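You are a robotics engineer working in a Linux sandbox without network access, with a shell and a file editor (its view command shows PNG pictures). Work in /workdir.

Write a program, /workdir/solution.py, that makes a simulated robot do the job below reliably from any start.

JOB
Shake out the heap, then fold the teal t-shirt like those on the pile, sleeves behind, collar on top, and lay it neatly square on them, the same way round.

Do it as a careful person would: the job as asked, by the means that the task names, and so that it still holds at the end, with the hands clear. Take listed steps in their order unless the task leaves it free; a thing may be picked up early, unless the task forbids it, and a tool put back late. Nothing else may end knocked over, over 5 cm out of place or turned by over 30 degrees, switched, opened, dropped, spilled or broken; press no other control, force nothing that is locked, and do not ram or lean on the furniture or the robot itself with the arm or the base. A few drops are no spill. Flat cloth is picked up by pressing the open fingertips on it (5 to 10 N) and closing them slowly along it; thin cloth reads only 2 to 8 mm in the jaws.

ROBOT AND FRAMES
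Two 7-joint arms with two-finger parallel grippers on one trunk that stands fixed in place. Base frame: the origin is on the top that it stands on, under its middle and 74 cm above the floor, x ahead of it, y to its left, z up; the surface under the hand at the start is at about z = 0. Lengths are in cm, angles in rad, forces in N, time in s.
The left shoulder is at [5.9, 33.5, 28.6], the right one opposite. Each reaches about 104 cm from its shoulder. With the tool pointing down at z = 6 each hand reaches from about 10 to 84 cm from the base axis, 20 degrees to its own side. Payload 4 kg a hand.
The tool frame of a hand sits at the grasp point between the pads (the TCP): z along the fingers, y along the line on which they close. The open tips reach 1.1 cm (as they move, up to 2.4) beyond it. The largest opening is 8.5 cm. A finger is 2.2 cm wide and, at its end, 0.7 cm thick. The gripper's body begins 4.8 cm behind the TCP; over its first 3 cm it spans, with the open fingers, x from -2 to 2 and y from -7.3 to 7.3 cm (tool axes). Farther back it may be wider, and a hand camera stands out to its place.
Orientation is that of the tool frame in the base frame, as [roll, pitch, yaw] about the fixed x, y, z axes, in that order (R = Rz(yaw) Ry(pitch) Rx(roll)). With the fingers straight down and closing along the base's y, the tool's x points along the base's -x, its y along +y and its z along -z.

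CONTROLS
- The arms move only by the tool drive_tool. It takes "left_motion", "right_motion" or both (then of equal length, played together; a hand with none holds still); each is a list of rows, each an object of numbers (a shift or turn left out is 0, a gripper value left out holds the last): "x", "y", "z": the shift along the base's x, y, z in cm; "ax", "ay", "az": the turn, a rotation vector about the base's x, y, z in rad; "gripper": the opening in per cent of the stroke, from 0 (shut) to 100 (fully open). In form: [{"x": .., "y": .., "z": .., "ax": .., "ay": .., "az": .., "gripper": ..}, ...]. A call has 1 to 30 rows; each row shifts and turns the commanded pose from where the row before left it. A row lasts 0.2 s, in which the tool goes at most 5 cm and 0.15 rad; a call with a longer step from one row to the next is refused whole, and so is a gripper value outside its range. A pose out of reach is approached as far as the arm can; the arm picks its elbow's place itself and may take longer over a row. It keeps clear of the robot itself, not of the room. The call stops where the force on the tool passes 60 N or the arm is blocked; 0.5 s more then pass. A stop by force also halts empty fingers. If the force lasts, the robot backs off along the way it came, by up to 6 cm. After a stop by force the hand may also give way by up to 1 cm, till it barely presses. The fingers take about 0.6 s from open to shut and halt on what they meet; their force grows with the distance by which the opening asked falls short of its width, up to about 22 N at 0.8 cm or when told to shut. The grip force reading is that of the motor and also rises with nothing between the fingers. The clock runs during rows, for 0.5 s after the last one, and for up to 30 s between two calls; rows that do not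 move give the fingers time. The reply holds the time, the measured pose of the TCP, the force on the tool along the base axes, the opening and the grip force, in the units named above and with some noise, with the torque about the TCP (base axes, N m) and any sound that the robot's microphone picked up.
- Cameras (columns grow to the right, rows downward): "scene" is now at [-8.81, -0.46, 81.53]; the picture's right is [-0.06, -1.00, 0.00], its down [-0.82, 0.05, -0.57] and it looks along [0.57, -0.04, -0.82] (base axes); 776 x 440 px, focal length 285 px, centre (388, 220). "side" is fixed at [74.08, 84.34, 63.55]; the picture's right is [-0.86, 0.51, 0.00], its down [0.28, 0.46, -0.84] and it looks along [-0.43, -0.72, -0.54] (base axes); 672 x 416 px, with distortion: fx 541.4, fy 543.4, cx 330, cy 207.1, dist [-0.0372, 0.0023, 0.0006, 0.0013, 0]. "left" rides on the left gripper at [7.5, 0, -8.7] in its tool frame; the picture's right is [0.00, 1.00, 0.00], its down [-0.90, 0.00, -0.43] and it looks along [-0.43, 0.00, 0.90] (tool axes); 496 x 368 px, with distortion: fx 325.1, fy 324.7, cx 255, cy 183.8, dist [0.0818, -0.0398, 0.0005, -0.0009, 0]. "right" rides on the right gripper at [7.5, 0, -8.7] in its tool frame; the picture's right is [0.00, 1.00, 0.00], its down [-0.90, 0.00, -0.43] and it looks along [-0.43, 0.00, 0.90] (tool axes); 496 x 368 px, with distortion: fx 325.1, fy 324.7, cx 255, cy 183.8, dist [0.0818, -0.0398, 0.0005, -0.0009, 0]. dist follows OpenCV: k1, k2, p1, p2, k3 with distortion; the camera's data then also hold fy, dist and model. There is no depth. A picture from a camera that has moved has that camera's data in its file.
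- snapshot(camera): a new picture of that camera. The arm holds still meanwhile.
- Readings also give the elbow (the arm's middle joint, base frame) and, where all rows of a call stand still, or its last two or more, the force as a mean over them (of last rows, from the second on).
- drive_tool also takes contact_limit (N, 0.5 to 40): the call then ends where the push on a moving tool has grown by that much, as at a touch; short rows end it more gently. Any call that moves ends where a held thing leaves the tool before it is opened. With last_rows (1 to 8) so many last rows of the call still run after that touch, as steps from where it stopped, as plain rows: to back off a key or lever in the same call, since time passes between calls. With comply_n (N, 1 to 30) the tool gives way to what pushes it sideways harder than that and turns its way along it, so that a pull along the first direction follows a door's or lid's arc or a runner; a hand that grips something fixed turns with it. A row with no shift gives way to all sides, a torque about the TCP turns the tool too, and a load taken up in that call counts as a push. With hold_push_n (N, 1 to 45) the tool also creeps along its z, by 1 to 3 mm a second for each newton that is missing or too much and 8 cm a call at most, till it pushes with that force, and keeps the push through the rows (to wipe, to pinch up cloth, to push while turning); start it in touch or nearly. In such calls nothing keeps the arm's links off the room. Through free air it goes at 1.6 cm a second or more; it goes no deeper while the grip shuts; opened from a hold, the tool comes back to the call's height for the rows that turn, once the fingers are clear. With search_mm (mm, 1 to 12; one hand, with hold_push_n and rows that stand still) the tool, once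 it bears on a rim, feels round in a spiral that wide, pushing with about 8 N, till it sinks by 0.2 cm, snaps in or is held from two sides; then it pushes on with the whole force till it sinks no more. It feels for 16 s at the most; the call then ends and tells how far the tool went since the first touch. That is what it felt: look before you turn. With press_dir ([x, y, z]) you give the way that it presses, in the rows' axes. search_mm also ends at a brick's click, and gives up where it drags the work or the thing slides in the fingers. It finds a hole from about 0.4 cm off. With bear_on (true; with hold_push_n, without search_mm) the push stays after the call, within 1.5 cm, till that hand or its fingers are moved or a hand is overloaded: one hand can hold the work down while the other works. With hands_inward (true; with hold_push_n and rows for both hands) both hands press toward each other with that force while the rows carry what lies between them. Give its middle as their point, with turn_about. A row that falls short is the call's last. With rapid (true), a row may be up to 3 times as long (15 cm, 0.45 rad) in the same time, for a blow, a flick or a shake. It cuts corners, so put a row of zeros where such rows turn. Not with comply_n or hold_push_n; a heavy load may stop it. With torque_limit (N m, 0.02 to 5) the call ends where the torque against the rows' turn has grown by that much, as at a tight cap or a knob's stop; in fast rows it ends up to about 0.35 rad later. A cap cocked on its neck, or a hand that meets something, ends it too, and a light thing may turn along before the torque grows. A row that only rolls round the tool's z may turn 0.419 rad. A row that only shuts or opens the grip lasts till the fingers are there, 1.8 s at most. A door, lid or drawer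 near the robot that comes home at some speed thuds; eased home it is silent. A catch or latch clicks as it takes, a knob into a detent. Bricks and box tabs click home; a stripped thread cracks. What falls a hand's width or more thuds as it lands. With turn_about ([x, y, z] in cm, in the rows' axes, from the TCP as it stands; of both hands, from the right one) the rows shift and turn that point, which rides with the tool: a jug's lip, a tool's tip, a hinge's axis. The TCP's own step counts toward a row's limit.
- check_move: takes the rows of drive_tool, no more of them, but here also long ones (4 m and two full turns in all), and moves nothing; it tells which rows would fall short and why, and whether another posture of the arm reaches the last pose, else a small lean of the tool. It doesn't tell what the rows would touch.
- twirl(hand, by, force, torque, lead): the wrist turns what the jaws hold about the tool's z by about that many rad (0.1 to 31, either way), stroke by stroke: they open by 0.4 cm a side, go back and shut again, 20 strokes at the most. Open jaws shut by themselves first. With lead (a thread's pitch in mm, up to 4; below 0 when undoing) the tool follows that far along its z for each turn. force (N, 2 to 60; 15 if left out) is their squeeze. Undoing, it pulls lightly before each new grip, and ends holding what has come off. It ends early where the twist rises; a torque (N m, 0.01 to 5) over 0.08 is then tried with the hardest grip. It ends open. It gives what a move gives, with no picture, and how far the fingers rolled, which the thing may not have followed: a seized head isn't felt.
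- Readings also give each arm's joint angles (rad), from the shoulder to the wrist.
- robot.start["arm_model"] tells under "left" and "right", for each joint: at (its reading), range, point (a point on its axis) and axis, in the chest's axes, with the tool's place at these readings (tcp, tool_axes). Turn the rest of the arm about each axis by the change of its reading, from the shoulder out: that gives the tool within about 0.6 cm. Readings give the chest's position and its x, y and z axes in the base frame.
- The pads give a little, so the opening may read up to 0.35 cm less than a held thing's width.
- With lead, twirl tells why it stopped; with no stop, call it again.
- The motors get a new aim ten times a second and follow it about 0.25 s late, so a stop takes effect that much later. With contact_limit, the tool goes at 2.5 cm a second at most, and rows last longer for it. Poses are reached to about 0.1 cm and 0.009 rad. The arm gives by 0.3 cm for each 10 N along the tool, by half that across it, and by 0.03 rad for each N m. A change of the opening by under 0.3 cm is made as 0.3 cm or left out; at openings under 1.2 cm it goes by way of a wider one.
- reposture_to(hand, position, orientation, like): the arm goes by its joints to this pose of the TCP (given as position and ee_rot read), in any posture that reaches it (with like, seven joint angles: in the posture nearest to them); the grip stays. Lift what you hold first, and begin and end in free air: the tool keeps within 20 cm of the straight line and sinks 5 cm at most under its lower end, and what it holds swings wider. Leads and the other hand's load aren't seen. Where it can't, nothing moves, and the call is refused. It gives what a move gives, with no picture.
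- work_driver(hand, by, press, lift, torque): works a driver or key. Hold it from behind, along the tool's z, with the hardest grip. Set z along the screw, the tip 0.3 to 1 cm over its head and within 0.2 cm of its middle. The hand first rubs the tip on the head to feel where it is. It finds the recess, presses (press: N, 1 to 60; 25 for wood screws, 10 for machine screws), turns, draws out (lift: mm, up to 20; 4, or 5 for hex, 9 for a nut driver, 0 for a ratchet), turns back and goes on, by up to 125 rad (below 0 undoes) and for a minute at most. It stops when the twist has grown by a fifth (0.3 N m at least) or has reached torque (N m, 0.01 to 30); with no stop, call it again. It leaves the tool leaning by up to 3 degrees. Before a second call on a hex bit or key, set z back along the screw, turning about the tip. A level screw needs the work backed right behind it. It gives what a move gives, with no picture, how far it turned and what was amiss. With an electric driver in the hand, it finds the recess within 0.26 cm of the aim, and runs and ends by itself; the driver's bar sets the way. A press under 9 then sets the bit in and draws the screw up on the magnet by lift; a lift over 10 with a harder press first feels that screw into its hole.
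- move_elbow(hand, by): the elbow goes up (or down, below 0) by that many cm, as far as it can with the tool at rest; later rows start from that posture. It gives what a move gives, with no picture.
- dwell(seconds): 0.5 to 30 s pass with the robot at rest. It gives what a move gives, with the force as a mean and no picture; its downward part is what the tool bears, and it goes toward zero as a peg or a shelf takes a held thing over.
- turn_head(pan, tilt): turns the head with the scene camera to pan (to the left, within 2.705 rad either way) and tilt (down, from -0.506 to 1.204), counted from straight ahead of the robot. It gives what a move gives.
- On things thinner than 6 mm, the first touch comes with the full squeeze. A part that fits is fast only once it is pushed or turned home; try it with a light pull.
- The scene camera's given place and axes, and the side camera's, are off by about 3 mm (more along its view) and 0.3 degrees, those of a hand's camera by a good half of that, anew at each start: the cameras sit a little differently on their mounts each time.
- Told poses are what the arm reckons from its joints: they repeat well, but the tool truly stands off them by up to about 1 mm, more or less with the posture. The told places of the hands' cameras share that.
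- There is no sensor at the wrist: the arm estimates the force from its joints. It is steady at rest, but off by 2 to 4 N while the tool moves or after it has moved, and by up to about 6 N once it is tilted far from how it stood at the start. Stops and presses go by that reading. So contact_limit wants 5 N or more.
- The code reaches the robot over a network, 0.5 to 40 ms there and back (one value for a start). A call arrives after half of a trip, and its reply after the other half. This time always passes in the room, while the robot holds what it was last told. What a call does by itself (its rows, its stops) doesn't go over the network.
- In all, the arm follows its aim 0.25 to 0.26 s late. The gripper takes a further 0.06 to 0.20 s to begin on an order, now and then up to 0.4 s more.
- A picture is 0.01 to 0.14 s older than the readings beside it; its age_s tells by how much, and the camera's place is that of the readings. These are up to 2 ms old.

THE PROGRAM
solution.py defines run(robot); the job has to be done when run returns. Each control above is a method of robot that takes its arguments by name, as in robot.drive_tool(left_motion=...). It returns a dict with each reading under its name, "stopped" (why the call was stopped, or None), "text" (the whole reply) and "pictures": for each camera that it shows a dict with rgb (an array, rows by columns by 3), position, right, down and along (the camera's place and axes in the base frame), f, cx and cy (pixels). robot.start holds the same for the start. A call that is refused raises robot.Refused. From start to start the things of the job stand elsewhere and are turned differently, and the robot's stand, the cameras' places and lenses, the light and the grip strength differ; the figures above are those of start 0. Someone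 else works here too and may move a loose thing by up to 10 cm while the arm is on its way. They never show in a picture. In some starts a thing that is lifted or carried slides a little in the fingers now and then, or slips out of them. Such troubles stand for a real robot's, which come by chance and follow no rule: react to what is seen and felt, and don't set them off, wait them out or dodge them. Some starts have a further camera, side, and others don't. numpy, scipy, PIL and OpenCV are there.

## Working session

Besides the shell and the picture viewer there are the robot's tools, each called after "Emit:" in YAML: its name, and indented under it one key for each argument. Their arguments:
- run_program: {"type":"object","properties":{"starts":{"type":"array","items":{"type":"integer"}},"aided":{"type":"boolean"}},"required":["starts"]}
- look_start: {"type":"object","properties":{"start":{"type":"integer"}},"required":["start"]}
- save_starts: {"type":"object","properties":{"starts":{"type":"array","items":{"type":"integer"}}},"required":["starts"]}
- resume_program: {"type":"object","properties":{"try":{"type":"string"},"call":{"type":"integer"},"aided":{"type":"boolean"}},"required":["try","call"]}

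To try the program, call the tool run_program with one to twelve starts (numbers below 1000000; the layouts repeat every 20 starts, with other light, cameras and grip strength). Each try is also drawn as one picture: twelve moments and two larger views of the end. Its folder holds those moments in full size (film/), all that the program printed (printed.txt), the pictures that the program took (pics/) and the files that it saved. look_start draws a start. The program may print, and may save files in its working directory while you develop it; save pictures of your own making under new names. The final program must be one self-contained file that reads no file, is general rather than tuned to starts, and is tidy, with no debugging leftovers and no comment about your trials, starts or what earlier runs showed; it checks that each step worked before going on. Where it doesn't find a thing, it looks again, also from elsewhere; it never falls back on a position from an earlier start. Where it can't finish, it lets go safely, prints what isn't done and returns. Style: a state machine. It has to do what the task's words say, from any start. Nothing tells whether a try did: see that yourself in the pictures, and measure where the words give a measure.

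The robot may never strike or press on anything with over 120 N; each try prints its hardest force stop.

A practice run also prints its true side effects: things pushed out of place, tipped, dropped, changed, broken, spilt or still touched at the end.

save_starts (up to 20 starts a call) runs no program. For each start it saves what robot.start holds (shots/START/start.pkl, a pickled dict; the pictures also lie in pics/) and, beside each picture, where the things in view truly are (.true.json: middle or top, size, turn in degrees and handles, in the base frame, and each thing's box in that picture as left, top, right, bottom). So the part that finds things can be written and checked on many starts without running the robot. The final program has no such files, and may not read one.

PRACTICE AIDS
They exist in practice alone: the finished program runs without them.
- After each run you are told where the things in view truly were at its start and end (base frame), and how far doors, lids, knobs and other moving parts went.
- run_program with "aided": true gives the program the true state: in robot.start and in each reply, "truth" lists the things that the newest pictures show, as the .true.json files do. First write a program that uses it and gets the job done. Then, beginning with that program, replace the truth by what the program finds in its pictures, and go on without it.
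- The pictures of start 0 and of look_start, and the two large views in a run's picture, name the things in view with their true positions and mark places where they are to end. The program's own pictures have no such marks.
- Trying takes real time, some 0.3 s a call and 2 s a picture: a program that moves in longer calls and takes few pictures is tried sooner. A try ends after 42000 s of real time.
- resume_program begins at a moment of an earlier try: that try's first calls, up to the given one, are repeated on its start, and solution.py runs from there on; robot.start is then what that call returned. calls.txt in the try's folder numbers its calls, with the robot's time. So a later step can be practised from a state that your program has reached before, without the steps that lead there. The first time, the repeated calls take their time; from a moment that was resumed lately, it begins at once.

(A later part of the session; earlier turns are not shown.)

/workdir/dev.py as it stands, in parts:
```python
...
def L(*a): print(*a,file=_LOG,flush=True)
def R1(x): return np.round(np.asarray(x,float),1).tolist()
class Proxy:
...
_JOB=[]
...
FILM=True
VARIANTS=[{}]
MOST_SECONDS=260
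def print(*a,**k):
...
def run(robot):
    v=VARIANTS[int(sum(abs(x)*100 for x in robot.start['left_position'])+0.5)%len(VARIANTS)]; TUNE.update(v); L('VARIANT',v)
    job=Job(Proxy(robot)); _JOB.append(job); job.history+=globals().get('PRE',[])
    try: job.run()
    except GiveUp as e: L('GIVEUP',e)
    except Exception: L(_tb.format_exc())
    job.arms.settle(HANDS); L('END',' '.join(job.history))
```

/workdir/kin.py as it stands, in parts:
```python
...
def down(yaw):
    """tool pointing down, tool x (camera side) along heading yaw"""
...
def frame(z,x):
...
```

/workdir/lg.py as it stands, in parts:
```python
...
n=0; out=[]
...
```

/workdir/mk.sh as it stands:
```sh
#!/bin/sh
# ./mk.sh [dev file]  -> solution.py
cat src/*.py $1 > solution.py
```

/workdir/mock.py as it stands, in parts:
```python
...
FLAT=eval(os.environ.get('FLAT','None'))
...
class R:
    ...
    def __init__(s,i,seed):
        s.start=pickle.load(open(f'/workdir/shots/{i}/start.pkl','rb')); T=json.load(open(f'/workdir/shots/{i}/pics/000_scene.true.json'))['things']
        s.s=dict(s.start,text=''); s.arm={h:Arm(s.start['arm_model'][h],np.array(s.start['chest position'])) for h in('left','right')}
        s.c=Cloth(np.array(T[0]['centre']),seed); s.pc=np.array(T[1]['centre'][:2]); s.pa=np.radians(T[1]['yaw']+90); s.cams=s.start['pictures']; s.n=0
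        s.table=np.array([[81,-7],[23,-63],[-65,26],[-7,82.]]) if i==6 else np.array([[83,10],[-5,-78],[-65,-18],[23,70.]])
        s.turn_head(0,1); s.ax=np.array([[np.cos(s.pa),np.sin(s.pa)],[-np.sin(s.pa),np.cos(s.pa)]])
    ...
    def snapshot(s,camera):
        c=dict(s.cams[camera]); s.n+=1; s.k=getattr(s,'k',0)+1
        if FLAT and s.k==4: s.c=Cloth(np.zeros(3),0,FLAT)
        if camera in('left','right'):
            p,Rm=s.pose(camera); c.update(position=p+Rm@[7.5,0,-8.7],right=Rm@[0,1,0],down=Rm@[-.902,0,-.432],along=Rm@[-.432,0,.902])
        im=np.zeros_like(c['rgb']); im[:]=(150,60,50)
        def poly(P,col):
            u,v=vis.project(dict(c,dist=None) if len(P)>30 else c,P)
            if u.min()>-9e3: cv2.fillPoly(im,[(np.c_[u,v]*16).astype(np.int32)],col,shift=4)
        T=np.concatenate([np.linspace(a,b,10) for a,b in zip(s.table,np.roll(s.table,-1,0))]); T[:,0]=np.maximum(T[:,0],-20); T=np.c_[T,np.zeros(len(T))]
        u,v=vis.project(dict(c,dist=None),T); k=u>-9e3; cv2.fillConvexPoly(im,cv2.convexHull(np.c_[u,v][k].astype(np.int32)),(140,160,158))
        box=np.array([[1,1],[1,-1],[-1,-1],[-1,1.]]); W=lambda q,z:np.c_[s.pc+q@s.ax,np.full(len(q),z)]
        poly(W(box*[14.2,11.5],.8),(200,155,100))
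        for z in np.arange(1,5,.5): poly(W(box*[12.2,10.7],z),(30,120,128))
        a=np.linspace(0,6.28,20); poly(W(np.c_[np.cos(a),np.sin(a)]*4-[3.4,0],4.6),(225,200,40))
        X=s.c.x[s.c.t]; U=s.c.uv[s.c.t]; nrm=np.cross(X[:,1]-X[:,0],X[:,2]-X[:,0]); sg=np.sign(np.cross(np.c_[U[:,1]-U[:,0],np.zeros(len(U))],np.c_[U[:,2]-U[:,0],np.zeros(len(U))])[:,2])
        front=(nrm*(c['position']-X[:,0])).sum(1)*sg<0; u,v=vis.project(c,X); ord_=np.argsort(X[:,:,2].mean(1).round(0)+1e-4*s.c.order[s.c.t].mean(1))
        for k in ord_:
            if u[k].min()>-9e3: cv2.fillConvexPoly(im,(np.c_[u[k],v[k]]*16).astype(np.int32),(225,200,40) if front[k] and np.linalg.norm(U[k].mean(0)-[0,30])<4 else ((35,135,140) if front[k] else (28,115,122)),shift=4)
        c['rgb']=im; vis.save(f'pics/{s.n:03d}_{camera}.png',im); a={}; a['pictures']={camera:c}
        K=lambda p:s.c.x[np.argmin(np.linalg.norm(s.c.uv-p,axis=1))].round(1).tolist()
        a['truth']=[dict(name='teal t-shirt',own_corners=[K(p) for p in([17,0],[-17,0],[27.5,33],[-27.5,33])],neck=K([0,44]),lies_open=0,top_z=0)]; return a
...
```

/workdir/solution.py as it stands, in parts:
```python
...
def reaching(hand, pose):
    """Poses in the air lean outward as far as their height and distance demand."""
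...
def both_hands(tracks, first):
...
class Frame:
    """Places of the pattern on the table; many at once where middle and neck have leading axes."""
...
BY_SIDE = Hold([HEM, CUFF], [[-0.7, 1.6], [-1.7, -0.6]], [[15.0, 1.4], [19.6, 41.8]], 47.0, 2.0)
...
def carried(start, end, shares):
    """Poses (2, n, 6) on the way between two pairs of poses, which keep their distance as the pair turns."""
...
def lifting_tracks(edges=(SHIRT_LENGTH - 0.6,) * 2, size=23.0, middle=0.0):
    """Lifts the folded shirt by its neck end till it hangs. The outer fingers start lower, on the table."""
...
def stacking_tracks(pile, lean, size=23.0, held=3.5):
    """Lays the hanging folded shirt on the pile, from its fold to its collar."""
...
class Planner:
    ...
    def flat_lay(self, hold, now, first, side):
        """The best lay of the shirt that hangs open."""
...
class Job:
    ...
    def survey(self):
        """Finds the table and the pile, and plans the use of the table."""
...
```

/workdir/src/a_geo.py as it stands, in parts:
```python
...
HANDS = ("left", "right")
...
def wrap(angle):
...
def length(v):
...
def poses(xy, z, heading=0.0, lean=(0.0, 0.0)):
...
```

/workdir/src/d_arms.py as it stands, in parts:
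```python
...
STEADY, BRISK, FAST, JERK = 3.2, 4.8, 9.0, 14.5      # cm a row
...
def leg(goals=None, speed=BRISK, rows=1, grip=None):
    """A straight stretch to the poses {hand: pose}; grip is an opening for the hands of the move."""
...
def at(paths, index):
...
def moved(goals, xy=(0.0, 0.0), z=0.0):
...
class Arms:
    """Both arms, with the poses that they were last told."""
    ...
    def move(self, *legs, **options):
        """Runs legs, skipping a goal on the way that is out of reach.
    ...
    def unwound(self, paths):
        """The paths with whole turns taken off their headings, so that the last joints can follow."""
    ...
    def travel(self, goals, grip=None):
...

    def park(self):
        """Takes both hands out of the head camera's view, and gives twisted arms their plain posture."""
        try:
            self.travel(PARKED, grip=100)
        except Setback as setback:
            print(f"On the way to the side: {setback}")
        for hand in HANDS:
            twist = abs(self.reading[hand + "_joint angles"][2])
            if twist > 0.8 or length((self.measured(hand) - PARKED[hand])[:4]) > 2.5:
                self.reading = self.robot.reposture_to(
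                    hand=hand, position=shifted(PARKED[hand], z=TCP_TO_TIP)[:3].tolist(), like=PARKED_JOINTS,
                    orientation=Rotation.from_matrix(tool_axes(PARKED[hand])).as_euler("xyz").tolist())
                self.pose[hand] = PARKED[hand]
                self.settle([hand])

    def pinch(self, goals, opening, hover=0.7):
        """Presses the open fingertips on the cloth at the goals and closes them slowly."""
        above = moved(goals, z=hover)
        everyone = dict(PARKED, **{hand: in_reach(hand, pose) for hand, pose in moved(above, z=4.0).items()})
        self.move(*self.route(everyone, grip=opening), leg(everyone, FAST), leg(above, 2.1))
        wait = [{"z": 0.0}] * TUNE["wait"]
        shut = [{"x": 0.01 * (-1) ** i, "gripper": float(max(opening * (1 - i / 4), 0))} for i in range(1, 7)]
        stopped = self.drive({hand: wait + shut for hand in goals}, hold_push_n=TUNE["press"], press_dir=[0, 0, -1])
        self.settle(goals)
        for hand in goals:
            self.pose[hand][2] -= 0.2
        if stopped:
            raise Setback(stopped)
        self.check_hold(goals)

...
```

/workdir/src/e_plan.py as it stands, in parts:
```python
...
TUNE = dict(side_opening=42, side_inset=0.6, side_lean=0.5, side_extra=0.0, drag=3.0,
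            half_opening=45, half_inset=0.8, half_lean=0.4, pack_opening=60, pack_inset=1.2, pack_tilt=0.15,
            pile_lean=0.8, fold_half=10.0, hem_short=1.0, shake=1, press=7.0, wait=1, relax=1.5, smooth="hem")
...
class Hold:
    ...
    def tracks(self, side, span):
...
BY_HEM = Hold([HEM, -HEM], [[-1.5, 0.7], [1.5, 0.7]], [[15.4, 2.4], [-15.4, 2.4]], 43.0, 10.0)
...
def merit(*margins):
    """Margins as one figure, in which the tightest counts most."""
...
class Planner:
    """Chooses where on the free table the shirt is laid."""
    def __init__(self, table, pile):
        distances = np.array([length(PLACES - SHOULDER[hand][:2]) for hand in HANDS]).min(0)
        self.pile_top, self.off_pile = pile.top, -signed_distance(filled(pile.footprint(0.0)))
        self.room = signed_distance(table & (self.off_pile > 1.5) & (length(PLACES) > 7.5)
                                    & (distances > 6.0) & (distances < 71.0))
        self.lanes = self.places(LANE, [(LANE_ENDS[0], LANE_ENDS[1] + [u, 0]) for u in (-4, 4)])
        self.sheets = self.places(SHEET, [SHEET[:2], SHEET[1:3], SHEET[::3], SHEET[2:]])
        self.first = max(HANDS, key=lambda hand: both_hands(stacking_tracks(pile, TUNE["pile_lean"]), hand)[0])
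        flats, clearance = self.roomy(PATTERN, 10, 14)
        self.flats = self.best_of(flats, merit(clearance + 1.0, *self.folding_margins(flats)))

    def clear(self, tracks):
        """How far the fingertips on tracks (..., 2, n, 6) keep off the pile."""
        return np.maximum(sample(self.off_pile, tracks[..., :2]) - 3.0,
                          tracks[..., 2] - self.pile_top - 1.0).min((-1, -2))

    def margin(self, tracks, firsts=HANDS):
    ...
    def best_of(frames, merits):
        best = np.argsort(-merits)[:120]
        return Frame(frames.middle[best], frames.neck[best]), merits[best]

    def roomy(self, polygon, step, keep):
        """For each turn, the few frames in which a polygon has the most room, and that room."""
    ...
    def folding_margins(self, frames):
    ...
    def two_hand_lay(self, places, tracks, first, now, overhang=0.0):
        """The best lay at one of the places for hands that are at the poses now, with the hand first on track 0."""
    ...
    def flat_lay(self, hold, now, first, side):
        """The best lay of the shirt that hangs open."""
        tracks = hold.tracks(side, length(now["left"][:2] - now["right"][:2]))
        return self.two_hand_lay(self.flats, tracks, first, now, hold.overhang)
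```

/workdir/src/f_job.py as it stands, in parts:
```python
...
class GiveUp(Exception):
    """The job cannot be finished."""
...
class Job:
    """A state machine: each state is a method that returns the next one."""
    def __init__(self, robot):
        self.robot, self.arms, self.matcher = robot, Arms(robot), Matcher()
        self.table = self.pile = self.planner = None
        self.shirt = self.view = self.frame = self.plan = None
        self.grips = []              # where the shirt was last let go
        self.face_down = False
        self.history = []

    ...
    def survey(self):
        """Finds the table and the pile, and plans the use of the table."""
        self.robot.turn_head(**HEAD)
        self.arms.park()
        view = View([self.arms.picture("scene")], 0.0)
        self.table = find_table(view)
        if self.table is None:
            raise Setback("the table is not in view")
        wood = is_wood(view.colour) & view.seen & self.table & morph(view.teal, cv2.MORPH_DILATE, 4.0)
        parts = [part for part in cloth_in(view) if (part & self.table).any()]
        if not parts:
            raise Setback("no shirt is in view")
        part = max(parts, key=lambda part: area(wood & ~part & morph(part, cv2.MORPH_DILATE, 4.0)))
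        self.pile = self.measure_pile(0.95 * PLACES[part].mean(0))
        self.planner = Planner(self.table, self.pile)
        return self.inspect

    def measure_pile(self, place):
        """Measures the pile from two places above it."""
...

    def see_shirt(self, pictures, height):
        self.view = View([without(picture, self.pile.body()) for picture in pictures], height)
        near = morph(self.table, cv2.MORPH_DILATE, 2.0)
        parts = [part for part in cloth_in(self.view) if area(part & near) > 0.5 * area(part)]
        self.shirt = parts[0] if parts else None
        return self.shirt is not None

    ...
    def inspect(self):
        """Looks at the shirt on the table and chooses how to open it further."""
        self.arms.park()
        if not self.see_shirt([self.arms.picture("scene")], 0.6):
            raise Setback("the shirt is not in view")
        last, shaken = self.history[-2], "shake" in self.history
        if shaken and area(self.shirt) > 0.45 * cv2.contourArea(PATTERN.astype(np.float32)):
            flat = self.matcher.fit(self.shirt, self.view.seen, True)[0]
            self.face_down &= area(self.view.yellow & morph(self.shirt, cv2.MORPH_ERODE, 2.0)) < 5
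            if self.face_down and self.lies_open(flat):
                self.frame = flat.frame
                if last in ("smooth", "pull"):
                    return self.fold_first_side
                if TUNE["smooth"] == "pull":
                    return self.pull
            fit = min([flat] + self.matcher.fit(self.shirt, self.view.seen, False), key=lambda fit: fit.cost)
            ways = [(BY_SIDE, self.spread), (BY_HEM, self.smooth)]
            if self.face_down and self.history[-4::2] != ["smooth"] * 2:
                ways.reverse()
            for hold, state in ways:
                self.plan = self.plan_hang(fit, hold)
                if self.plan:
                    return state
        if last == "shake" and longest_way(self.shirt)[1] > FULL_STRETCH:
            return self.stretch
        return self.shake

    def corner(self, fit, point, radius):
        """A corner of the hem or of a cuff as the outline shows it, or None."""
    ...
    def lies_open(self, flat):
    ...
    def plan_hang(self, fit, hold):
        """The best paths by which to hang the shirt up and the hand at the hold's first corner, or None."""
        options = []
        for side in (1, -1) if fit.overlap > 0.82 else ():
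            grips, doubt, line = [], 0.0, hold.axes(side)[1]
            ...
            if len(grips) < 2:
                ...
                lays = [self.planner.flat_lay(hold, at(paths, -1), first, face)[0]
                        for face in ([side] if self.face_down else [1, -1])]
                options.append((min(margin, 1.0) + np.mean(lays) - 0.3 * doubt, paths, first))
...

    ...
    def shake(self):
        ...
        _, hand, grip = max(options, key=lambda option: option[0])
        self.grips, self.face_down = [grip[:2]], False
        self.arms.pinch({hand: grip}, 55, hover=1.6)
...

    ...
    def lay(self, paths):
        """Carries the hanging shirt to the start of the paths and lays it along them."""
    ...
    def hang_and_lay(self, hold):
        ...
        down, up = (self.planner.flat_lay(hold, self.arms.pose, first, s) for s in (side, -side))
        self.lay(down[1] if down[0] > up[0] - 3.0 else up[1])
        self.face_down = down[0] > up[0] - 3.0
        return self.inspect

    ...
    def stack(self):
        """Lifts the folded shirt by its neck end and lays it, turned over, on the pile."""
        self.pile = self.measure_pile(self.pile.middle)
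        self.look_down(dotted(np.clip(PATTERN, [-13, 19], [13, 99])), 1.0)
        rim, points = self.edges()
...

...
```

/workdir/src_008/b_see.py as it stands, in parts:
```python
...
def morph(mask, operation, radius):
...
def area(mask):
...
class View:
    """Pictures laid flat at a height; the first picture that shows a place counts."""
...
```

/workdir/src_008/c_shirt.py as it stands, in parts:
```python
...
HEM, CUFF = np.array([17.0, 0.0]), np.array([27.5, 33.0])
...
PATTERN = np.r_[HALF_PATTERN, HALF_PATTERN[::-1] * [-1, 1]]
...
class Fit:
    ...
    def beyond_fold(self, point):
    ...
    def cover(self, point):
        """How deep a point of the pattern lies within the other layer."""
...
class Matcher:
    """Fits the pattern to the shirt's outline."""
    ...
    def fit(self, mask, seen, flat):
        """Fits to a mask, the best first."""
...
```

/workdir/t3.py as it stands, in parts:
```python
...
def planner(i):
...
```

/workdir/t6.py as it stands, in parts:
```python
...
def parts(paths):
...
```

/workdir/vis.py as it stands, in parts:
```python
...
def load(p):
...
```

View /workdir/v/a.png

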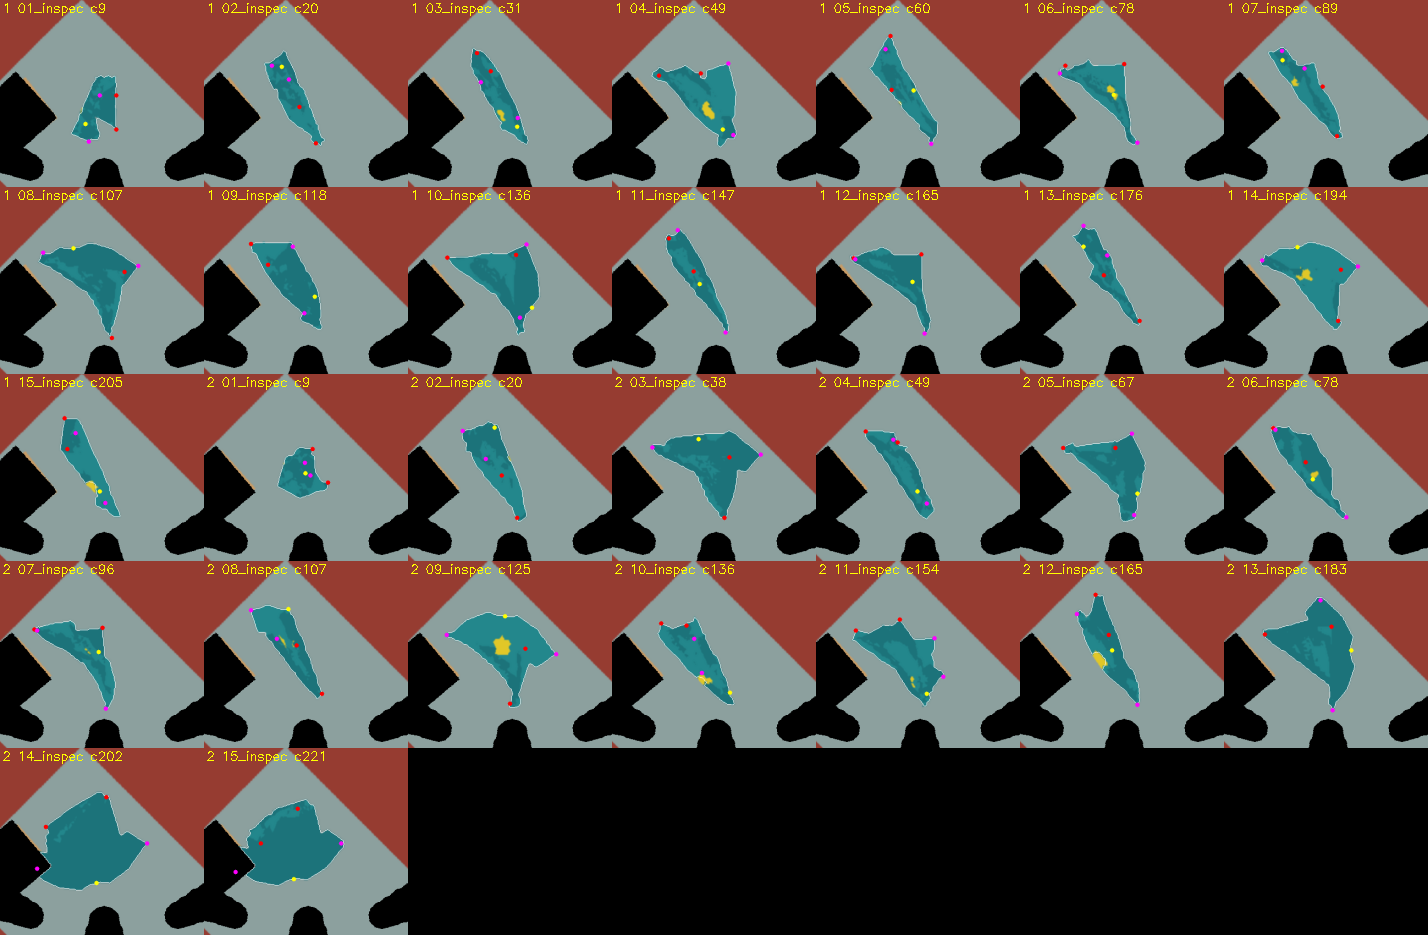

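```bash
cd /workdir; python - <<'E'
p='dev.py'; s=open(p).read()
s=s.replace("job.history+=globals().get('PRE',[])","job.history+=globals().get('PRE',[]); job.face_down=bool(job.history); TUNE.update(eval(__import__('os').environ.get('TUNE','{}')))")
open(p,'w').write(s)
E
./mk.sh dev.py; (FLAT="[38,0,125]" python mock.py 3 1) 2>&1 | tail -15 & TUNE="dict(smooth='pull')" FLAT="[38,0,125]" python mock.py 0 2 2>&1 | tail; wait; python lg.py mock_3_1 | cut -c1-330 | head -24; python lg.py mock_0_2 | cut -c1-330 | head -24; python vw.py mock_3_1,mock_0_2 7 0.55
```

```text
VARIANT {}
0 SURVEY | pile [29.0, 39.9] collar -48.0 [24.9, 22.0] top 4.6 emblem [-3.3, 0.1]
7 INSPECT | shirt area 1701 long 55.0 | fits ['c0.08 o0.99 e0', 'c4.96 o0.79 e56'] [37.9, 0.0] 125.0 | fits ['c0.07 o0.99 e1', 'c0.08 o0.99 e3', 'c0.08 o0.99 e1', 'c0.09 o0.99 e3'] [37.9, -0.0] 125.3
9 SMOOTH | hang ease 2.5 | STOP 15 contact | first l side 1 -2.4 | first l side -1 -6.2 | lay -2.4 [37.0, -1.0] 130.0
26 INSPECT | shirt area 1583 long 53.5 | fits ['c1.38 o0.93 e12', 'c4.29 o0.81 e46'] [35.0, 1.2] 130.6 | fits ['c0.63 o0.93 e10', 'c0.79 o0.93 e12', 'c0.81 o0.94 e11', 'c1.08 o0.92 e10'] [33.8, 0.4] 133.9
28 SPREAD | hang ease 4.3 | STOP 34 contact | first r side 1 -5.6 | first r side -1 -2.0 | lay -2.0 [37.0, -3.0] 130.0
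45 INSPECT | shirt area 1658 long 55.0 | fits ['c0.40 o0.97 e6', 'c5.20 o0.78 e56'] [35.5, 0.4] 128.9 | fits ['c0.14 o0.98 e5', 'c0.19 o0.98 e8', 'c0.39 o0.97 e6', 'c0.39 o0.97 e6'] [35.4, 0.2] 129.8
47 SPREAD | hang ease 4.3 | STOP 53 contact | first r side -1 -1.9 | first r side 1 -5.6 | lay -1.9 [37.0, -3.0] 130.0
64 INSPECT | shirt area 1684 long 54.6 | fits ['c0.15 o0.98 e4', 'c4.93 o0.79 e52'] [38.3, 0.4] 121.1 | fits ['c0.11 o0.98 e3', 'c0.13 o0.98 e4', 'c0.15 o0.98 e4', 'c0.15 o0.98 e4'] [38.4, 0.4] 121.3
66 SPREAD | hang ease 2.2 | STOP 72 contact | first r side -1 -1.9 | first r side 1 -5.7 | lay -1.9 [37.0, -3.0] 130.0
83 INSPECT | shirt area 1666 long 55.1 | fits ['c0.32 o0.97 e4', 'c4.58 o0.80 e53'] [38.4, 0.3] 122.4 | fits ['c0.12 o0.98 e4', 'c0.19 o0.98 e6', 'c0.32 o0.97 e4', 'c0.32 o0.97 e4'] [38.5, 0.3] 122.1
85 SPREAD | hang ease 2.4 | STOP 91 contact | first r side -1 -1.9 | first r side 1 -5.7 | lay -1.9 [37.0, -3.0] 130.0
102 INSPECT | shirt area 1687 long 55.0 | fits ['c0.19 o0.98 e4', 'c4.94 o0.79 e52'] [38.6, 0.2] 121.0 | fits ['c0.11 o0.99 e3', 'c0.13 o0.98 e3', 'c0.15 o0.98 e4', 'c0.16 o0.98 e4'] [38.7, 0.2] 122.1
104 SPREAD | hang ease 2.4 | STOP 110 contact | first r side -1 -1.9 | first r side 1 -5.6 | lay -1.9 [37.0, -3.0] 130.0
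121 INSPECT | shirt area 1686 long 54.9 | fits ['c0.17 o0.98 e4', 'c4.87 o0.79 e52'] [38.4, 0.3] 122.0 | fits ['c0.12 o0.98 e3', 'c0.13 o0.98 e3', 'c0.17 o0.98 e4', 'c0.17 o0.98 e4'] [38.4, 0.3] 122.1
123 SPREAD | hang ease 2.2 | STOP 129 contact | first r side -1 -2.0 | first r side 1 -5.6 | lay -2.0 [37.0, -3.0] 130.0
140 INSPECT | shirt area 1690 long 54.8 | fits ['c0.17 o0.98 e5', 'c4.98 o0.79 e52'] [38.2, 0.6] 122.6 | fits ['c0.10 o0.99 e3', 'c0.11 o0.98 e3', 'c0.15 o0.98 e5', 'c0.16 o0.98 e5'] [38.3, 0.5] 122.4
142 SPREAD | hang ease 2.2 | STOP 148 contact | first r side -1 -1.9 | first r side 1 -5.7 | lay -1.9 [37.0, -3.0] 130.0
159 INSPECT | shirt area 1666 long 54.8 | fits ['c0.32 o0.97 e6', 'c4.75 o0.79 e51'] [38.2, 0.3] 121.5 | fits ['c0.12 o0.98 e4', 'c0.17 o0.98 e3', 'c0.31 o0.97 e6', 'c0.31 o0.97 e6'] [38.4, 0.2] 122.2
161 SPREAD | hang ease 2.4 | STOP 167 contact | first r side -1 -1.9 | first r side 1 -5.6 | lay -1.9 [37.0, -3.0] 130.0
178 INSPECT | shirt area 1646 long 54.6 | fits ['c0.46 o0.96 e4', 'c4.56 o0.80 e52'] [38.3, 0.6] 122.6 | fits ['c0.20 o0.98 e4', 'c0.38 o0.97 e6', 'c0.44 o0.96 e4', 'c0.46 o0.96 e4'] [38.6, 0.3] 121.2
180 SPREAD | hang ease 2.1 | STOP 186 contact | first r side -1 -2.0 | first r side 1 -5.6 | lay -2.0 [37.0, -3.0] 130.0
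197 INSPECT | shirt area 1690 long 54.9 | fits ['c0.14 o0.98 e3', 'c5.02 o0.79 e52'] [38.2, 0.5] 122.7 | fits ['c0.11 o0.99 e3', 'c0.13 o0.98 e3', 'c0.14 o0.98 e3', 'c0.14 o0.98 e4'] [38.1, 0.5] 122.7
199 SPREAD | hang ease 2.3 | STOP 205 contact | first r side -1 -1.9 | first r side 1 -5.7 | lay -1.9 [37.0, -3.0] 130.0
VARIANT {}
0 SURVEY | pile [29.4, 42.4] collar -49.5 [24.8, 21.9] top 4.6 emblem [-3.3, -0.3]
7 INSPECT | shirt area 1697 long 55.1 | fits ['c0.10 o0.99 e0', 'c5.04 o0.78 e56'] [37.9, -0.1] 124.8
9 PULL | shirt area 1697 long 55.3 | ease 2.6
17 INSPECT | shirt area 1677 long 54.2 | fits ['c0.14 o0.98 e1', 'c4.76 o0.79 e56'] [35.5, 3.3] 125.0
19 FOLD_FIRST_SIDE | shirt area 1679 long 54.3 | fits ['c0.14 o0.98 e1', 'c4.84 o0.78 e56'] [35.7, 3.4] 125.2 | ease 9.7
27 FOLD_SECOND_SIDE | shirt area 1332 long 51.4 | edge 1 [11.4, 11.1] | ease -0.4
35 FOLD_HALF | shirt area 922 long 48.5 | edge 1 [11.0, 10.8] | edge -1 [10.4, 9.9] | ease 1.0
43 STACK | pile [26.6, 32.8] collar -111.5 [44.1, 27.8] top 4.7 emblem [-11.3, -3.9] | shirt area 196 long 27.5 | ease -7.3
61 CHECK_STACK
END shake survey inspect pull inspect fold_first_side fold_second_side fold_half stack check_stack
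20
```

```bash
cd /workdir; python vw.py mock_3_1,mock_0_2 5 0.7 01_,02_,03_,04_f,05_f,06_f,07_s
```

```text
10
```

View /workdir/v/a.png

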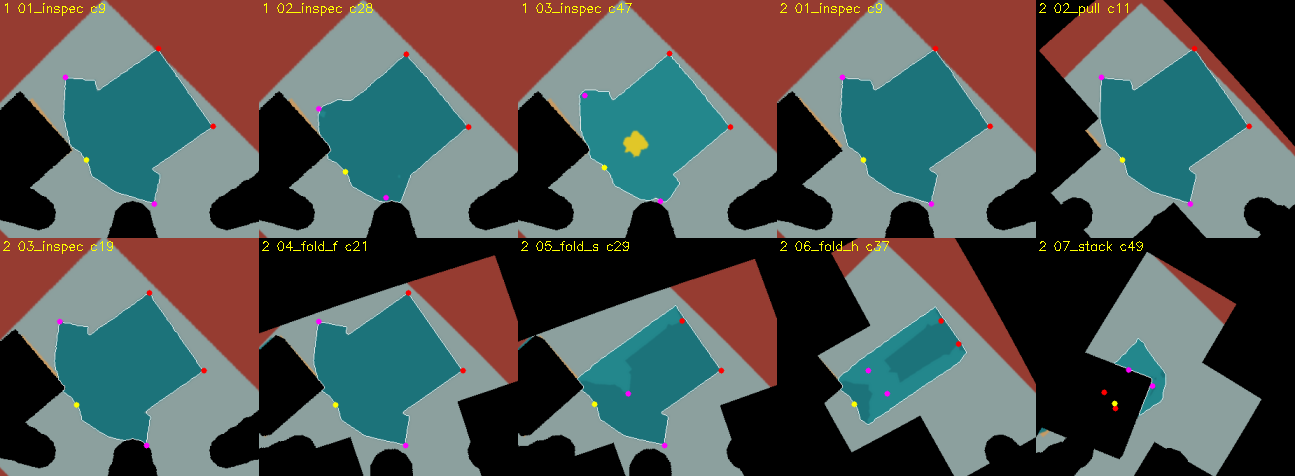

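```bash
cd /workdir; python - <<'E'
p='src/e_plan.py'; s=open(p).read()
s=s.replace('''        self.flats = self.best_of(flats, merit(clearance + 1.0, *self.folding_margins(flats)))
''','''        self.flats = self.best_of(flats, merit(clearance + 1.0, *self.folding_margins(flats)))
        spreads, clearance = self.roomy(np.clip(PATTERN, [-23, 0], [23, 42]), 10, 24)
        lift = self.margin(spreads.tracks(poses(BY_HEM.points[:, None], [0.0, 12.0])))
        turn = np.abs(wrap(spreads.neck - self.flats[0].neck[0]))
        self.spreads = self.best_of(spreads, merit(clearance, lift, 8 * (1.7 - turn)))
''')
s=s.replace('''        return self.two_hand_lay(self.flats, tracks, first, now, hold.overhang)''','''        places = self.flats if hold is BY_HEM or TUNE["smooth"] == "pull" else self.spreads
        return self.two_hand_lay(places, tracks, first, now, hold.overhang)''')
s=s.replace("best = np.argsort(-merits)[:120]","best = np.argsort(-merits)[:160]")
open(p,'w').write(s)

p='src/f_job.py'; s=open(p).read()
s=s.replace('''        self.face_down = False
        self.history''','''        self.face = UNKNOWN
        self.history''')
s=s.replace("self.face_down &= area(self.view.yellow & morph(self.shirt, cv2.MORPH_ERODE, 2.0)) < 5\n","if flat.overlap > 0.85 and area(self.view.yellow & morph(self.shirt, cv2.MORPH_ERODE, 2.0)) > 10:\n                self.face = UP\n")
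s=s.replace("if self.face_down and","if self.face == DOWN and")
s=s.replace("for face in ([side] if self.face_down else [1, -1])]","for face in ([side * self.face] if self.face else [1, -1])]")
s=s.replace("self.grips, self.face_down = [grip[:2]], False","self.grips, self.face = [grip[:2]], UNKNOWN")
s=s.replace("self.face_down = False","self.face = UNKNOWN")
s=s.replace('''        self.lay(down[1] if down[0] > up[0] - 3.0 else up[1])
        self.face_down = down[0] > up[0] - 3.0
''','''        face = DOWN if down[0] > min(up[0] - 2.0, -4.5) else UP
        self.lay(down[1] if face == DOWN else up[1])
        self.face = face
''')
s=s.replace('''SHOW = ''','''DOWN, UNKNOWN, UP = 1, 0, -1         # how the shirt's front lies
SHOW = ''')
s=s.replace('''        self.arms.park()
        if not self.see_shirt([self.arms.picture("scene")], 0.6):
''','''        if not self.see_shirt([self.watch_pile()], 0.6):
''')
s=s.replace('''    def see_shirt(''','''    def watch_pile(self):
        """The head camera's picture of the clear table; measures the pile anew where its emblem has moved."""
        self.arms.park()
        picture = self.arms.picture("scene")
        emblem = emblem_near(View([picture], self.pile.top), self.pile.emblem, 12.0)
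        if emblem is None or length(emblem - self.pile.emblem) < 1.8:
            return picture
        self.pile = self.measure_pile(self.pile.middle + emblem - self.pile.emblem)
        self.planner = Planner(self.table, self.pile)
        self.arms.park()
        return self.arms.picture("scene")

    def see_shirt(''')
s=s.replace('''        self.pile = self.measure_pile(self.pile.middle)
        self.look_down''','''        self.watch_pile()
        self.look_down''')
s=s.replace('''            if self.face == DOWN and self.lies_open(flat):
                self.frame = flat.frame
                if last in ("smooth", "pull"):
                    return self.fold_first_side
                if TUNE["smooth"] == "pull":
                    return self.pull
''','''            if self.face == DOWN and self.lies_open(flat):
                self.frame = flat.frame
                if last in ("smooth", "pull"):
                    return self.fold_first_side
                if TUNE["smooth"] == "pull":
                    return self.pull
''')
open(p,'w').write(s)
p='dev.py'; s=open(p).read()
s=s.replace("job.face_down=bool(job.history)","job.face=int(__import__('os').environ.get('FACE',0))")
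s=s.replace("_JOB=[]\n","""_JOB=[]
_en=emblem_near
def emblem_near(view,place,radius):
    r=_en(view,place,radius)
    if radius==12.0 and (r is None or length(r-place)>0.6): L('  emblem off',None if r is None else R1(r-place))
    return r
""")
open(p,'w').write(s)
E
./mk.sh dev.py; (FLAT="[38,0,125]" python mock.py 3 1) 2>&1 | tail -15 & FACE=1 TUNE="dict(smooth='pull')" FLAT="[38,0,125]" python mock.py 0 2 2>&1 | tail; wait; python lg.py mock_3_1 | cut -c1-330 | sed 's/| fits [^|]*//g' | head -16; python lg.py mock_0_2 | cut -c1-330 | sed 's/| fits [^|]*//g' | head -24; python t5.py | head -12
```

```text
VARIANT {}
0 SURVEY | pile [29.0, 39.9] collar -48.0 [24.9, 22.0] top 4.6 emblem [-3.3, 0.1]
7 INSPECT | shirt area 1701 long 55.0 
9 SPREAD | hang ease 4.3 | STOP 15 contact | first r side 1 -3.8 | first r side -1 0.3 | lay -3.8 [41.0, 3.0] 140.0
26 INSPECT | shirt area 1590 long 54.0 
28 SPREAD | hang ease 4.3 | STOP 34 contact | first r side 1 -4.0 | first r side -1 0.3 | lay -4.0 [41.0, 3.0] 140.0
45 INSPECT | shirt area 1607 long 54.9 
47 SHAKE
56 INSPECT | emblem off None | shirt area 493 long 51.0
58 STRETCH | hang ease 4.2 | STOP 64 contact | lay -0.2 [33.0, 13.0] 135.0
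74 INSPECT | shirt area 932 long 49.5 
76 SHAKE
85 INSPECT | emblem off None | shirt area 494 long 47.3
87 STRETCH | hang ease 3.5 | STOP 93 contact | lay -0.1 [33.0, 13.0] 135.0
103 INSPECT | shirt area 808 long 47.6 
105 SPREAD | hang ease 4.3 | STOP 111 contact | first l side -1 0.1 | first l side 1 0.7 | lay 0.1 [37.0, 1.0] 200.0
VARIANT {}
0 SURVEY | pile [29.4, 42.4] collar -49.5 [24.8, 21.9] top 4.6 emblem [-3.3, -0.3]
7 INSPECT | emblem off None | shirt area 1697 long 55.1 
9 PULL | shirt area 1697 long 55.3 | ease 2.6
17 INSPECT | emblem off None | shirt area 1677 long 54.2 
19 FOLD_FIRST_SIDE | shirt area 1679 long 54.3 | ease 9.7
27 FOLD_SECOND_SIDE | shirt area 1332 long 51.4 | edge 1 [11.4, 11.1] | ease -0.4
35 FOLD_HALF | shirt area 922 long 48.5 | edge 1 [11.0, 10.8] | edge -1 [10.4, 9.9] | ease 1.0
43 STACK | emblem off None | shirt area 448 long 30.7 | ease -0.6
59 CHECK_STACK
END shake survey inspect pull inspect fold_first_side fold_second_side fold_half stack check_stack
start 3 [29.  39.8] -52 3.2 s best flat -1.2 left
  S l 1   0.3 240 [37.  1.] | -15.6 100 [35.  3.] |   0.3 240 [37.  1.] |  -8.8 150 [29. -7.]
  S l -1   0.8 120 [33. -3.] | -15.9 250 [27. -7.] |   0.8 120 [33. -3.] | -10.0 300 [35. -1.]
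  S r 1  -3.3 190 [31.  5.] | -12.9 180 [29. -1.] |  -3.3 270 [31. -5.] |  -3.3 270 [31. -5.]
  S r -1  -2.3 190 [31.  5.] |  -5.3 140 [33. -5.] |   0.1 120 [31. -5.] |   0.1 120 [31. -5.]
  H l 1  -2.0 130 [39.  1.] |  -7.9 200 [37.  3.] |  -2.0 130 [39.  1.] |  -2.6 220 [39.  3.]
  H l -1  -5.2 290 [39.  1.] | -15.3 300 [41.  1.] |  -5.2 290 [39.  1.] |  -5.0 120 [35. -1.]
  stack [-8.8, -5.8, -3.2, -1.8, -1.5, -1.5]
  sheet -0.4 [33. 13.] 135.0 lanes [[[66.0, 22.0], [17.0, -7.0]], [[66.0, 24.0], [17.0, -5.0]]]
start 0 [29.4 42.2] -48 3.3 s best flat -0.5 left
  H l 1  -1.5 130 [39.  1.] |  -6.8 200 [39.  3.] |  -1.5 130 [39.  1.] |  -2.7 220 [37.  5.]
  H l -1  -5.1 240 [37.  1.] | -15.4 300 [41.  3.] |  -5.1 290 [39.  1.] |  -4.9 120 [35. -1.]
```

```bash
cd /workdir; python - <<'E'
p='src/f_job.py'; s=open(p).read()
a=s.index('    def watch_pile('); b=s.index('    def see_shirt(')
s=s[:a]+'''    def watch_pile(self):
        """Parks the hands, and measures the pile anew where its emblem has moved."""
        self.arms.park()
        for camera in (HANDS[int(self.pile.middle[1] < 0)], "scene"):
            emblem = emblem_near(View([self.arms.picture(camera)], self.pile.top), self.pile.emblem, 12.0)
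            if emblem is not None:
                break
        if emblem is not None and length(emblem - self.pile.emblem) > 1.5:
            pile = self.measure_pile(self.pile.middle + emblem - self.pile.emblem)
            if np.abs(pile.size - self.pile.size).max() < 2.0:
                self.pile, self.planner = pile, Planner(self.table, pile)
            self.arms.park()

'''+s[b:]
s=s.replace('''        if not self.see_shirt([self.watch_pile()], 0.6):''','''        self.watch_pile()
        if not self.see_shirt([self.arms.picture("scene")], 0.6):''')
open(p,'w').write(s)
E
sed -i 's/if FLAT and s.k==4/if FLAT and s.k==5/' mock.py
cat > t7.py <<'E'
from t3 import *
import pickle,glob
def load_job(run,n,layout):
    v=pickle.load(open(glob.glob(f'runs/{run}/view_{n:02d}*')[0],'rb'))
    J=Job.__new__(Job); J.planner,J.pile=planner(layout); J.shirt=v['shirt']; J.matcher=M
    J.view=View([],0); J.view.seen=v['seen']; J.view.colour=v['colour']+1.; J.arms=Arms.__new__(Arms); return J,v
M=Matcher()
if __name__=='__main__':
    J,v=load_job('mock_3_1',2,3); J.face=1
    flat=M.fit(J.shirt,v['seen'],True)[0]; fit=min([flat]+M.fit(J.shirt,v['seen'],False),key=lambda f:f.cost)
    print(fit.overlap,fit.frame.middle,np.degrees(fit.frame.neck),fit.fold,[ (J.corner(fit,p,6.5),fit.cover(p),fit.beyond_fold(p)) for p in (HEM,-HEM)], v['T']['own_corners'])
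    print(J.plan_hang(fit,BY_HEM))
E
python t7.py | cut -c1-600; python vw.py mock_3_1 4 0.8 01_,02_,03_
```

```text
0.9759309718437784 [38.79953962  0.21277486] 152.5724080807292 [ 4.40004016 20.23380462] [(array([64.41666667,  4.25      ]), -11.619736360056592, np.float64(-3.5706821029295774)), (None, 4.226737146602129, np.float64(6.877336022049118))] [[62.1, 3.0, 0.3], [41.3, -15.2, 0.3], [42.8, 29.1, 0.3], [18.8, -19.7, 0.3]]
None
3
```

View /workdir/v/a.png

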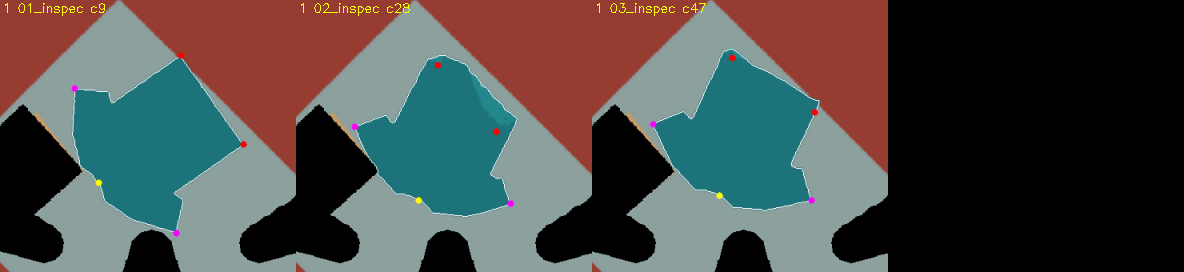

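```bash
cd /workdir; cat > setvar.py <<'E'
import pickle,sys,re
def setvar(V):
    T={}
    for i,v in V.items():
        s=pickle.load(open(f'shots/{i}/start.pkl','rb')); T[tuple(round(x) for x in s['left_position']+s['right_position'])]=v
    assert len(T)==len(V)
    s=open('dev.py').read(); s=re.sub(r'(?m)^VARIANTS=.*$',lambda m:'VARIANTS='+repr(T),s); open('dev.py','w').write(s)
E
python - <<'E'
from setvar import *
p='dev.py'; s=open(p).read()
s=re.sub(r"v=VARIANTS\[.*?\]; TUNE","v=VARIANTS.get(tuple(round(x) for x in robot.start['left_position']+robot.start['right_position']),{}); TUNE",s,count=1) if 0 else s
a=s.index("    v=VARIANTS["); b=s.index("TUNE.update(v)")
s=s[:a]+"    v=VARIANTS.get(tuple(round(x) for x in robot.start['left_position']+robot.start['right_position']),{}); "+s[b:]
s=s.replace("MOST_SECONDS=260","""MOST_SECONDS=400; REAL=8200
_ins=Job.inspect
def inspect(s):
    r=_ins(s)
    if _t.time()-_T0>REAL-1800 and s.face==DOWN and r.__name__ in('smooth','spread','pull'):
        flat=s.matcher.fit(s.shirt,s.view.seen,True)[0]
        if s.lies_open(flat): s.frame=flat.frame; L('  DEV: late, fold now'); r=s.fold_first_side
    if _t.time()-_T0>REAL and r.__name__!='fold_first_side': raise GiveUp('real time')
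    return r
Job.inspect=inspect""")
open(p,'w').write(s)
H=dict(smooth='hem'); P=dict(smooth='pull')
A=dict(side_lean=0.0,half_lean=0.0,pile_lean=0.8); B=dict(side_lean=0.5,half_lean=0.4,pile_lean=1.0,pack_opening=75,pack_tilt=0.3); C=dict(side_lean=0.3,side_opening=34,half_lean=0.6,pile_lean=0.8,pack_inset=2.0,pack_opening=75)
setvar({1:dict(H,**A),2:dict(H,**B,drag=6.0,press=9.0),3:dict(H,**C,relax=2.5,wait=0),4:dict(H,**A,relax=2.5,drag=6.0,shake=0),5:dict(H,**B,shake=2,press=6.0),7:dict(H,**C,drag=1.0,wait=3),13:dict(H,**B,shake=0),
 14:dict(P,**A,press=9.0,wait=0),15:dict(P,**B),16:dict(P,**C,relax=2.5),17:dict(P,**A,relax=2.5,press=6.0),18:dict(P,**B,shake=0,wait=3)})
E
./mk.sh dev.py; (FACE=1 FLAT="[38,0,125]" python mock.py 14 1) 2>&1 | tail -5; python lg.py mock_14_1 | cut -c1-200 | sed 's/| fits [^|]*//g' | head -12; rm -rf src_009; cp -r src src_009
```

```text
VARIANT {'smooth': 'pull', 'side_lean': 0.0, 'half_lean': 0.0, 'pile_lean': 0.8, 'press': 9.0, 'wait': 0}
0 SURVEY | pile [31.5, 40.6] collar -45.5 [24.9, 22.0] top 4.5 emblem [-3.4, -0.0]
7 INSPECT | shirt area 1701 long 55.0 
10 PULL | shirt area 1695 long 55.2 | ease 2.8
18 INSPECT | shirt area 1665 long 54.8 
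21 FOLD_FIRST_SIDE | shirt area 1666 long 54.9 | ease 8.5
29 FOLD_SECOND_SIDE | shirt area 1318 long 50.9 | edge 1 [11.6, 10.7] | ease -0.2
37 FOLD_HALF | shirt area 948 long 48.5 | edge 1 [11.2, 10.5] | edge -1 [10.8, 11.1] | ease 1.1
45 STACK | shirt area 486 long 30.0 | ease 0.3
61 CHECK_STACK
END shake survey inspect pull inspect fold_first_side fold_second_side fold_half stack check_stack
```

```bash
cd /workdir; cat > dry.py <<'E'

def run(robot):
    job=Job(Proxy(robot)); _JOB.append(job); job.history=['survey']; A=job.arms
    def attempt(name,f):
        L('STATE',name)
        try: f()
        except (Setback,robot.Refused) as e: L('  FAIL',e)
    job.survey(); P=job.planner
    attempt('watch',job.watch_pile)
    fr=Frame(P.flats[0].middle[0],P.flats[0].neck[0]); L(R1(fr.middle),np.degrees(fr.neck))
    lifting=fr.tracks(lifting_tracks())
    for lean in (0.8,1.0,0.6):
        laying=stacking_tracks(job.pile,lean); laying[...,3]=lifting[0,0,3]+wrap(laying[0,0,3]-lifting[0,0,3])
        m,paths=both_hands(np.concatenate([lifting,carried(lifting[:,-1],laying[:,0],[0.5]),laying],1),P.first); paths=A.unwound(paths)
        def go():
            A.travel(at(paths,4),grip=0); A.move(*[leg(at(paths,i),STEADY) for i in (5,6)]); robot.snapshot(camera='scene')
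            A.move(*[leg(at(paths,i),STEADY) for i in range(7,12)]); robot.snapshot(camera='scene'); A.move(leg(at(paths,12),1.5),leg(at(paths,13)))
        attempt(f'stack {lean} {m:.1f}',go)
    attempt('park',A.park)
    for hold,first,side in ((BY_HEM,'left',1),(BY_SIDE,'right',1),(BY_SIDE,'left',1)):
        z=hold.depth+7; now={'left':reaching('left',poses((44,hold.span/2),z,1.57)),'right':reaching('right',poses((44,-hold.span/2),z,1.57 if first=='left' and hold is BY_HEM or first=='right' else 1.57))}
        m,paths,b=P.flat_lay(hold,now,first,side)
        def go():
            A.travel(now); A.move(leg(at(paths,0)),leg(at(paths,1)),leg(at(paths,2)))
        attempt(f'lay {first} {m:.1f} {R1(paths["left"][0,:3])} {R1(paths["right"][0,:3])}',go)
        attempt('park',A.park)
    A.reading=dict(A.reading); A.reading['left_joint angles']=[0,0,2,0,0,0,0]; tr=A.travel; A.travel=lambda *a,**k:None
    attempt('repost',A.park); L(A.reading['left_joint angles'],A.reading['right_joint angles'],A.pose)
E
python - <<'E'
p='src/d_arms.py'; s=open(p).read()
print(s[s.index('    def park'):s.index('    def pinch')])
E
cat src/*.py dev.py dry.py > solution.py; python mock.py 3 1 2>&1 | tail; python lg.py mock_3_1 | cut -c1-200
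```

```text
    def park(self):
        """Takes both hands out of the head camera's view, and gives twisted arms their plain posture."""
        try:
            self.travel(PARKED, grip=100)
        except Setback as setback:
            print(f"On the way to the side: {setback}")
        for hand in HANDS:
            twist = abs(self.reading[hand + "_joint angles"][2])
            if twist > 0.8 or length((self.measured(hand) - PARKED[hand])[:4]) > 2.5:
                self.reading = self.robot.reposture_to(
                    hand=hand, position=shifted(PARKED[hand], z=TCP_TO_TIP)[:3].tolist(), like=PARKED_JOINTS,
                    orientation=Rotation.from_matrix(tool_axes(PARKED[hand])).as_euler("xyz").tolist())
                self.pose[hand] = PARKED[hand]
                self.settle([hand])


reposture left [-0.3   0.18 -0.    1.67  0.    1.29  0.3 ] 0.0
0 SURVEY | pile [29.0, 39.9] collar -48.0 [24.9, 22.0] top 4.6 emblem [-3.3, 0.1]
7 WATCH
[37.0, -3.0] 130.0 | ease -1.2
9 STACK 0.8 -1.4 | ease -1.6
13 STACK 1.0 -1.8 | ease -1.5
17 STACK 0.6 -1.7
21 PARK
22 LAY LEFT -2.6 [34.5, 30.4, 48.0] [10.9, 10.6, 48.0]
24 PARK
25 LAY RIGHT -3.1 [29.7, 35.1, 52.0] [0.2, 7.1, 52.0]
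27 PARK
28 LAY LEFT 0.2 [70.1, -21.1, 52.0] [32.9, -37.3, 52.0]
30 PARK
31 REPOST
[-0.3017366762610323, 0.17684698022615225, -0.0024711722815818483, 1.6726990316768042, 0.00039757776776666554, 1.2919191884600567, 0.299373340940233] [-0.1958197733470893, 0.17458872301792894, 0.12574
```

Emit:
run_program:
  starts: [3]

```text
start 3: the program ran to its end; ended at 105 s after 37 calls; force stops 0; side effects: none; picture: runs/009_start3/film.png
truly, at the start (base frame, cm): teal t-shirt middle [34.5, 4.4, 3.7], its own corners (two of the hem, then the upper outer ends) [[28.8, 8.3, 0.2], [34.1, 7.3, 0.2], [43.0, -2.7, 0.1], [29.0, 0.9, 0.5]], the middle of its top edge [36.6, 1.5, 5.7], 17% lying open; folded teal t-shirt middle [29.0, 39.8, 3.9], turned -142.0 degrees; folded teal t-shirt middle [28.7, 38.7, 1.8], turned -143.0 degrees; shirt board middle [28.5, 39.9, 0.4], turned -142.0 degrees
truly, at the end (base frame, cm): teal t-shirt middle [34.5, 4.4, 3.7], its own corners (two of the hem, then the upper outer ends) [[28.8, 8.3, 0.2], [34.1, 7.3, 0.2], [43.0, -2.7, 0.1], [29.0, 0.9, 0.5]], the middle of its top edge [36.6, 1.5, 5.7], 17% lying open; folded teal t-shirt middle [29.0, 39.8, 3.9], turned -142.0 degrees; folded teal t-shirt middle [28.7, 38.7, 1.8], turned -143.0 degrees; shirt board middle [28.5, 39.9, 0.4], turned -142.0 degrees
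```

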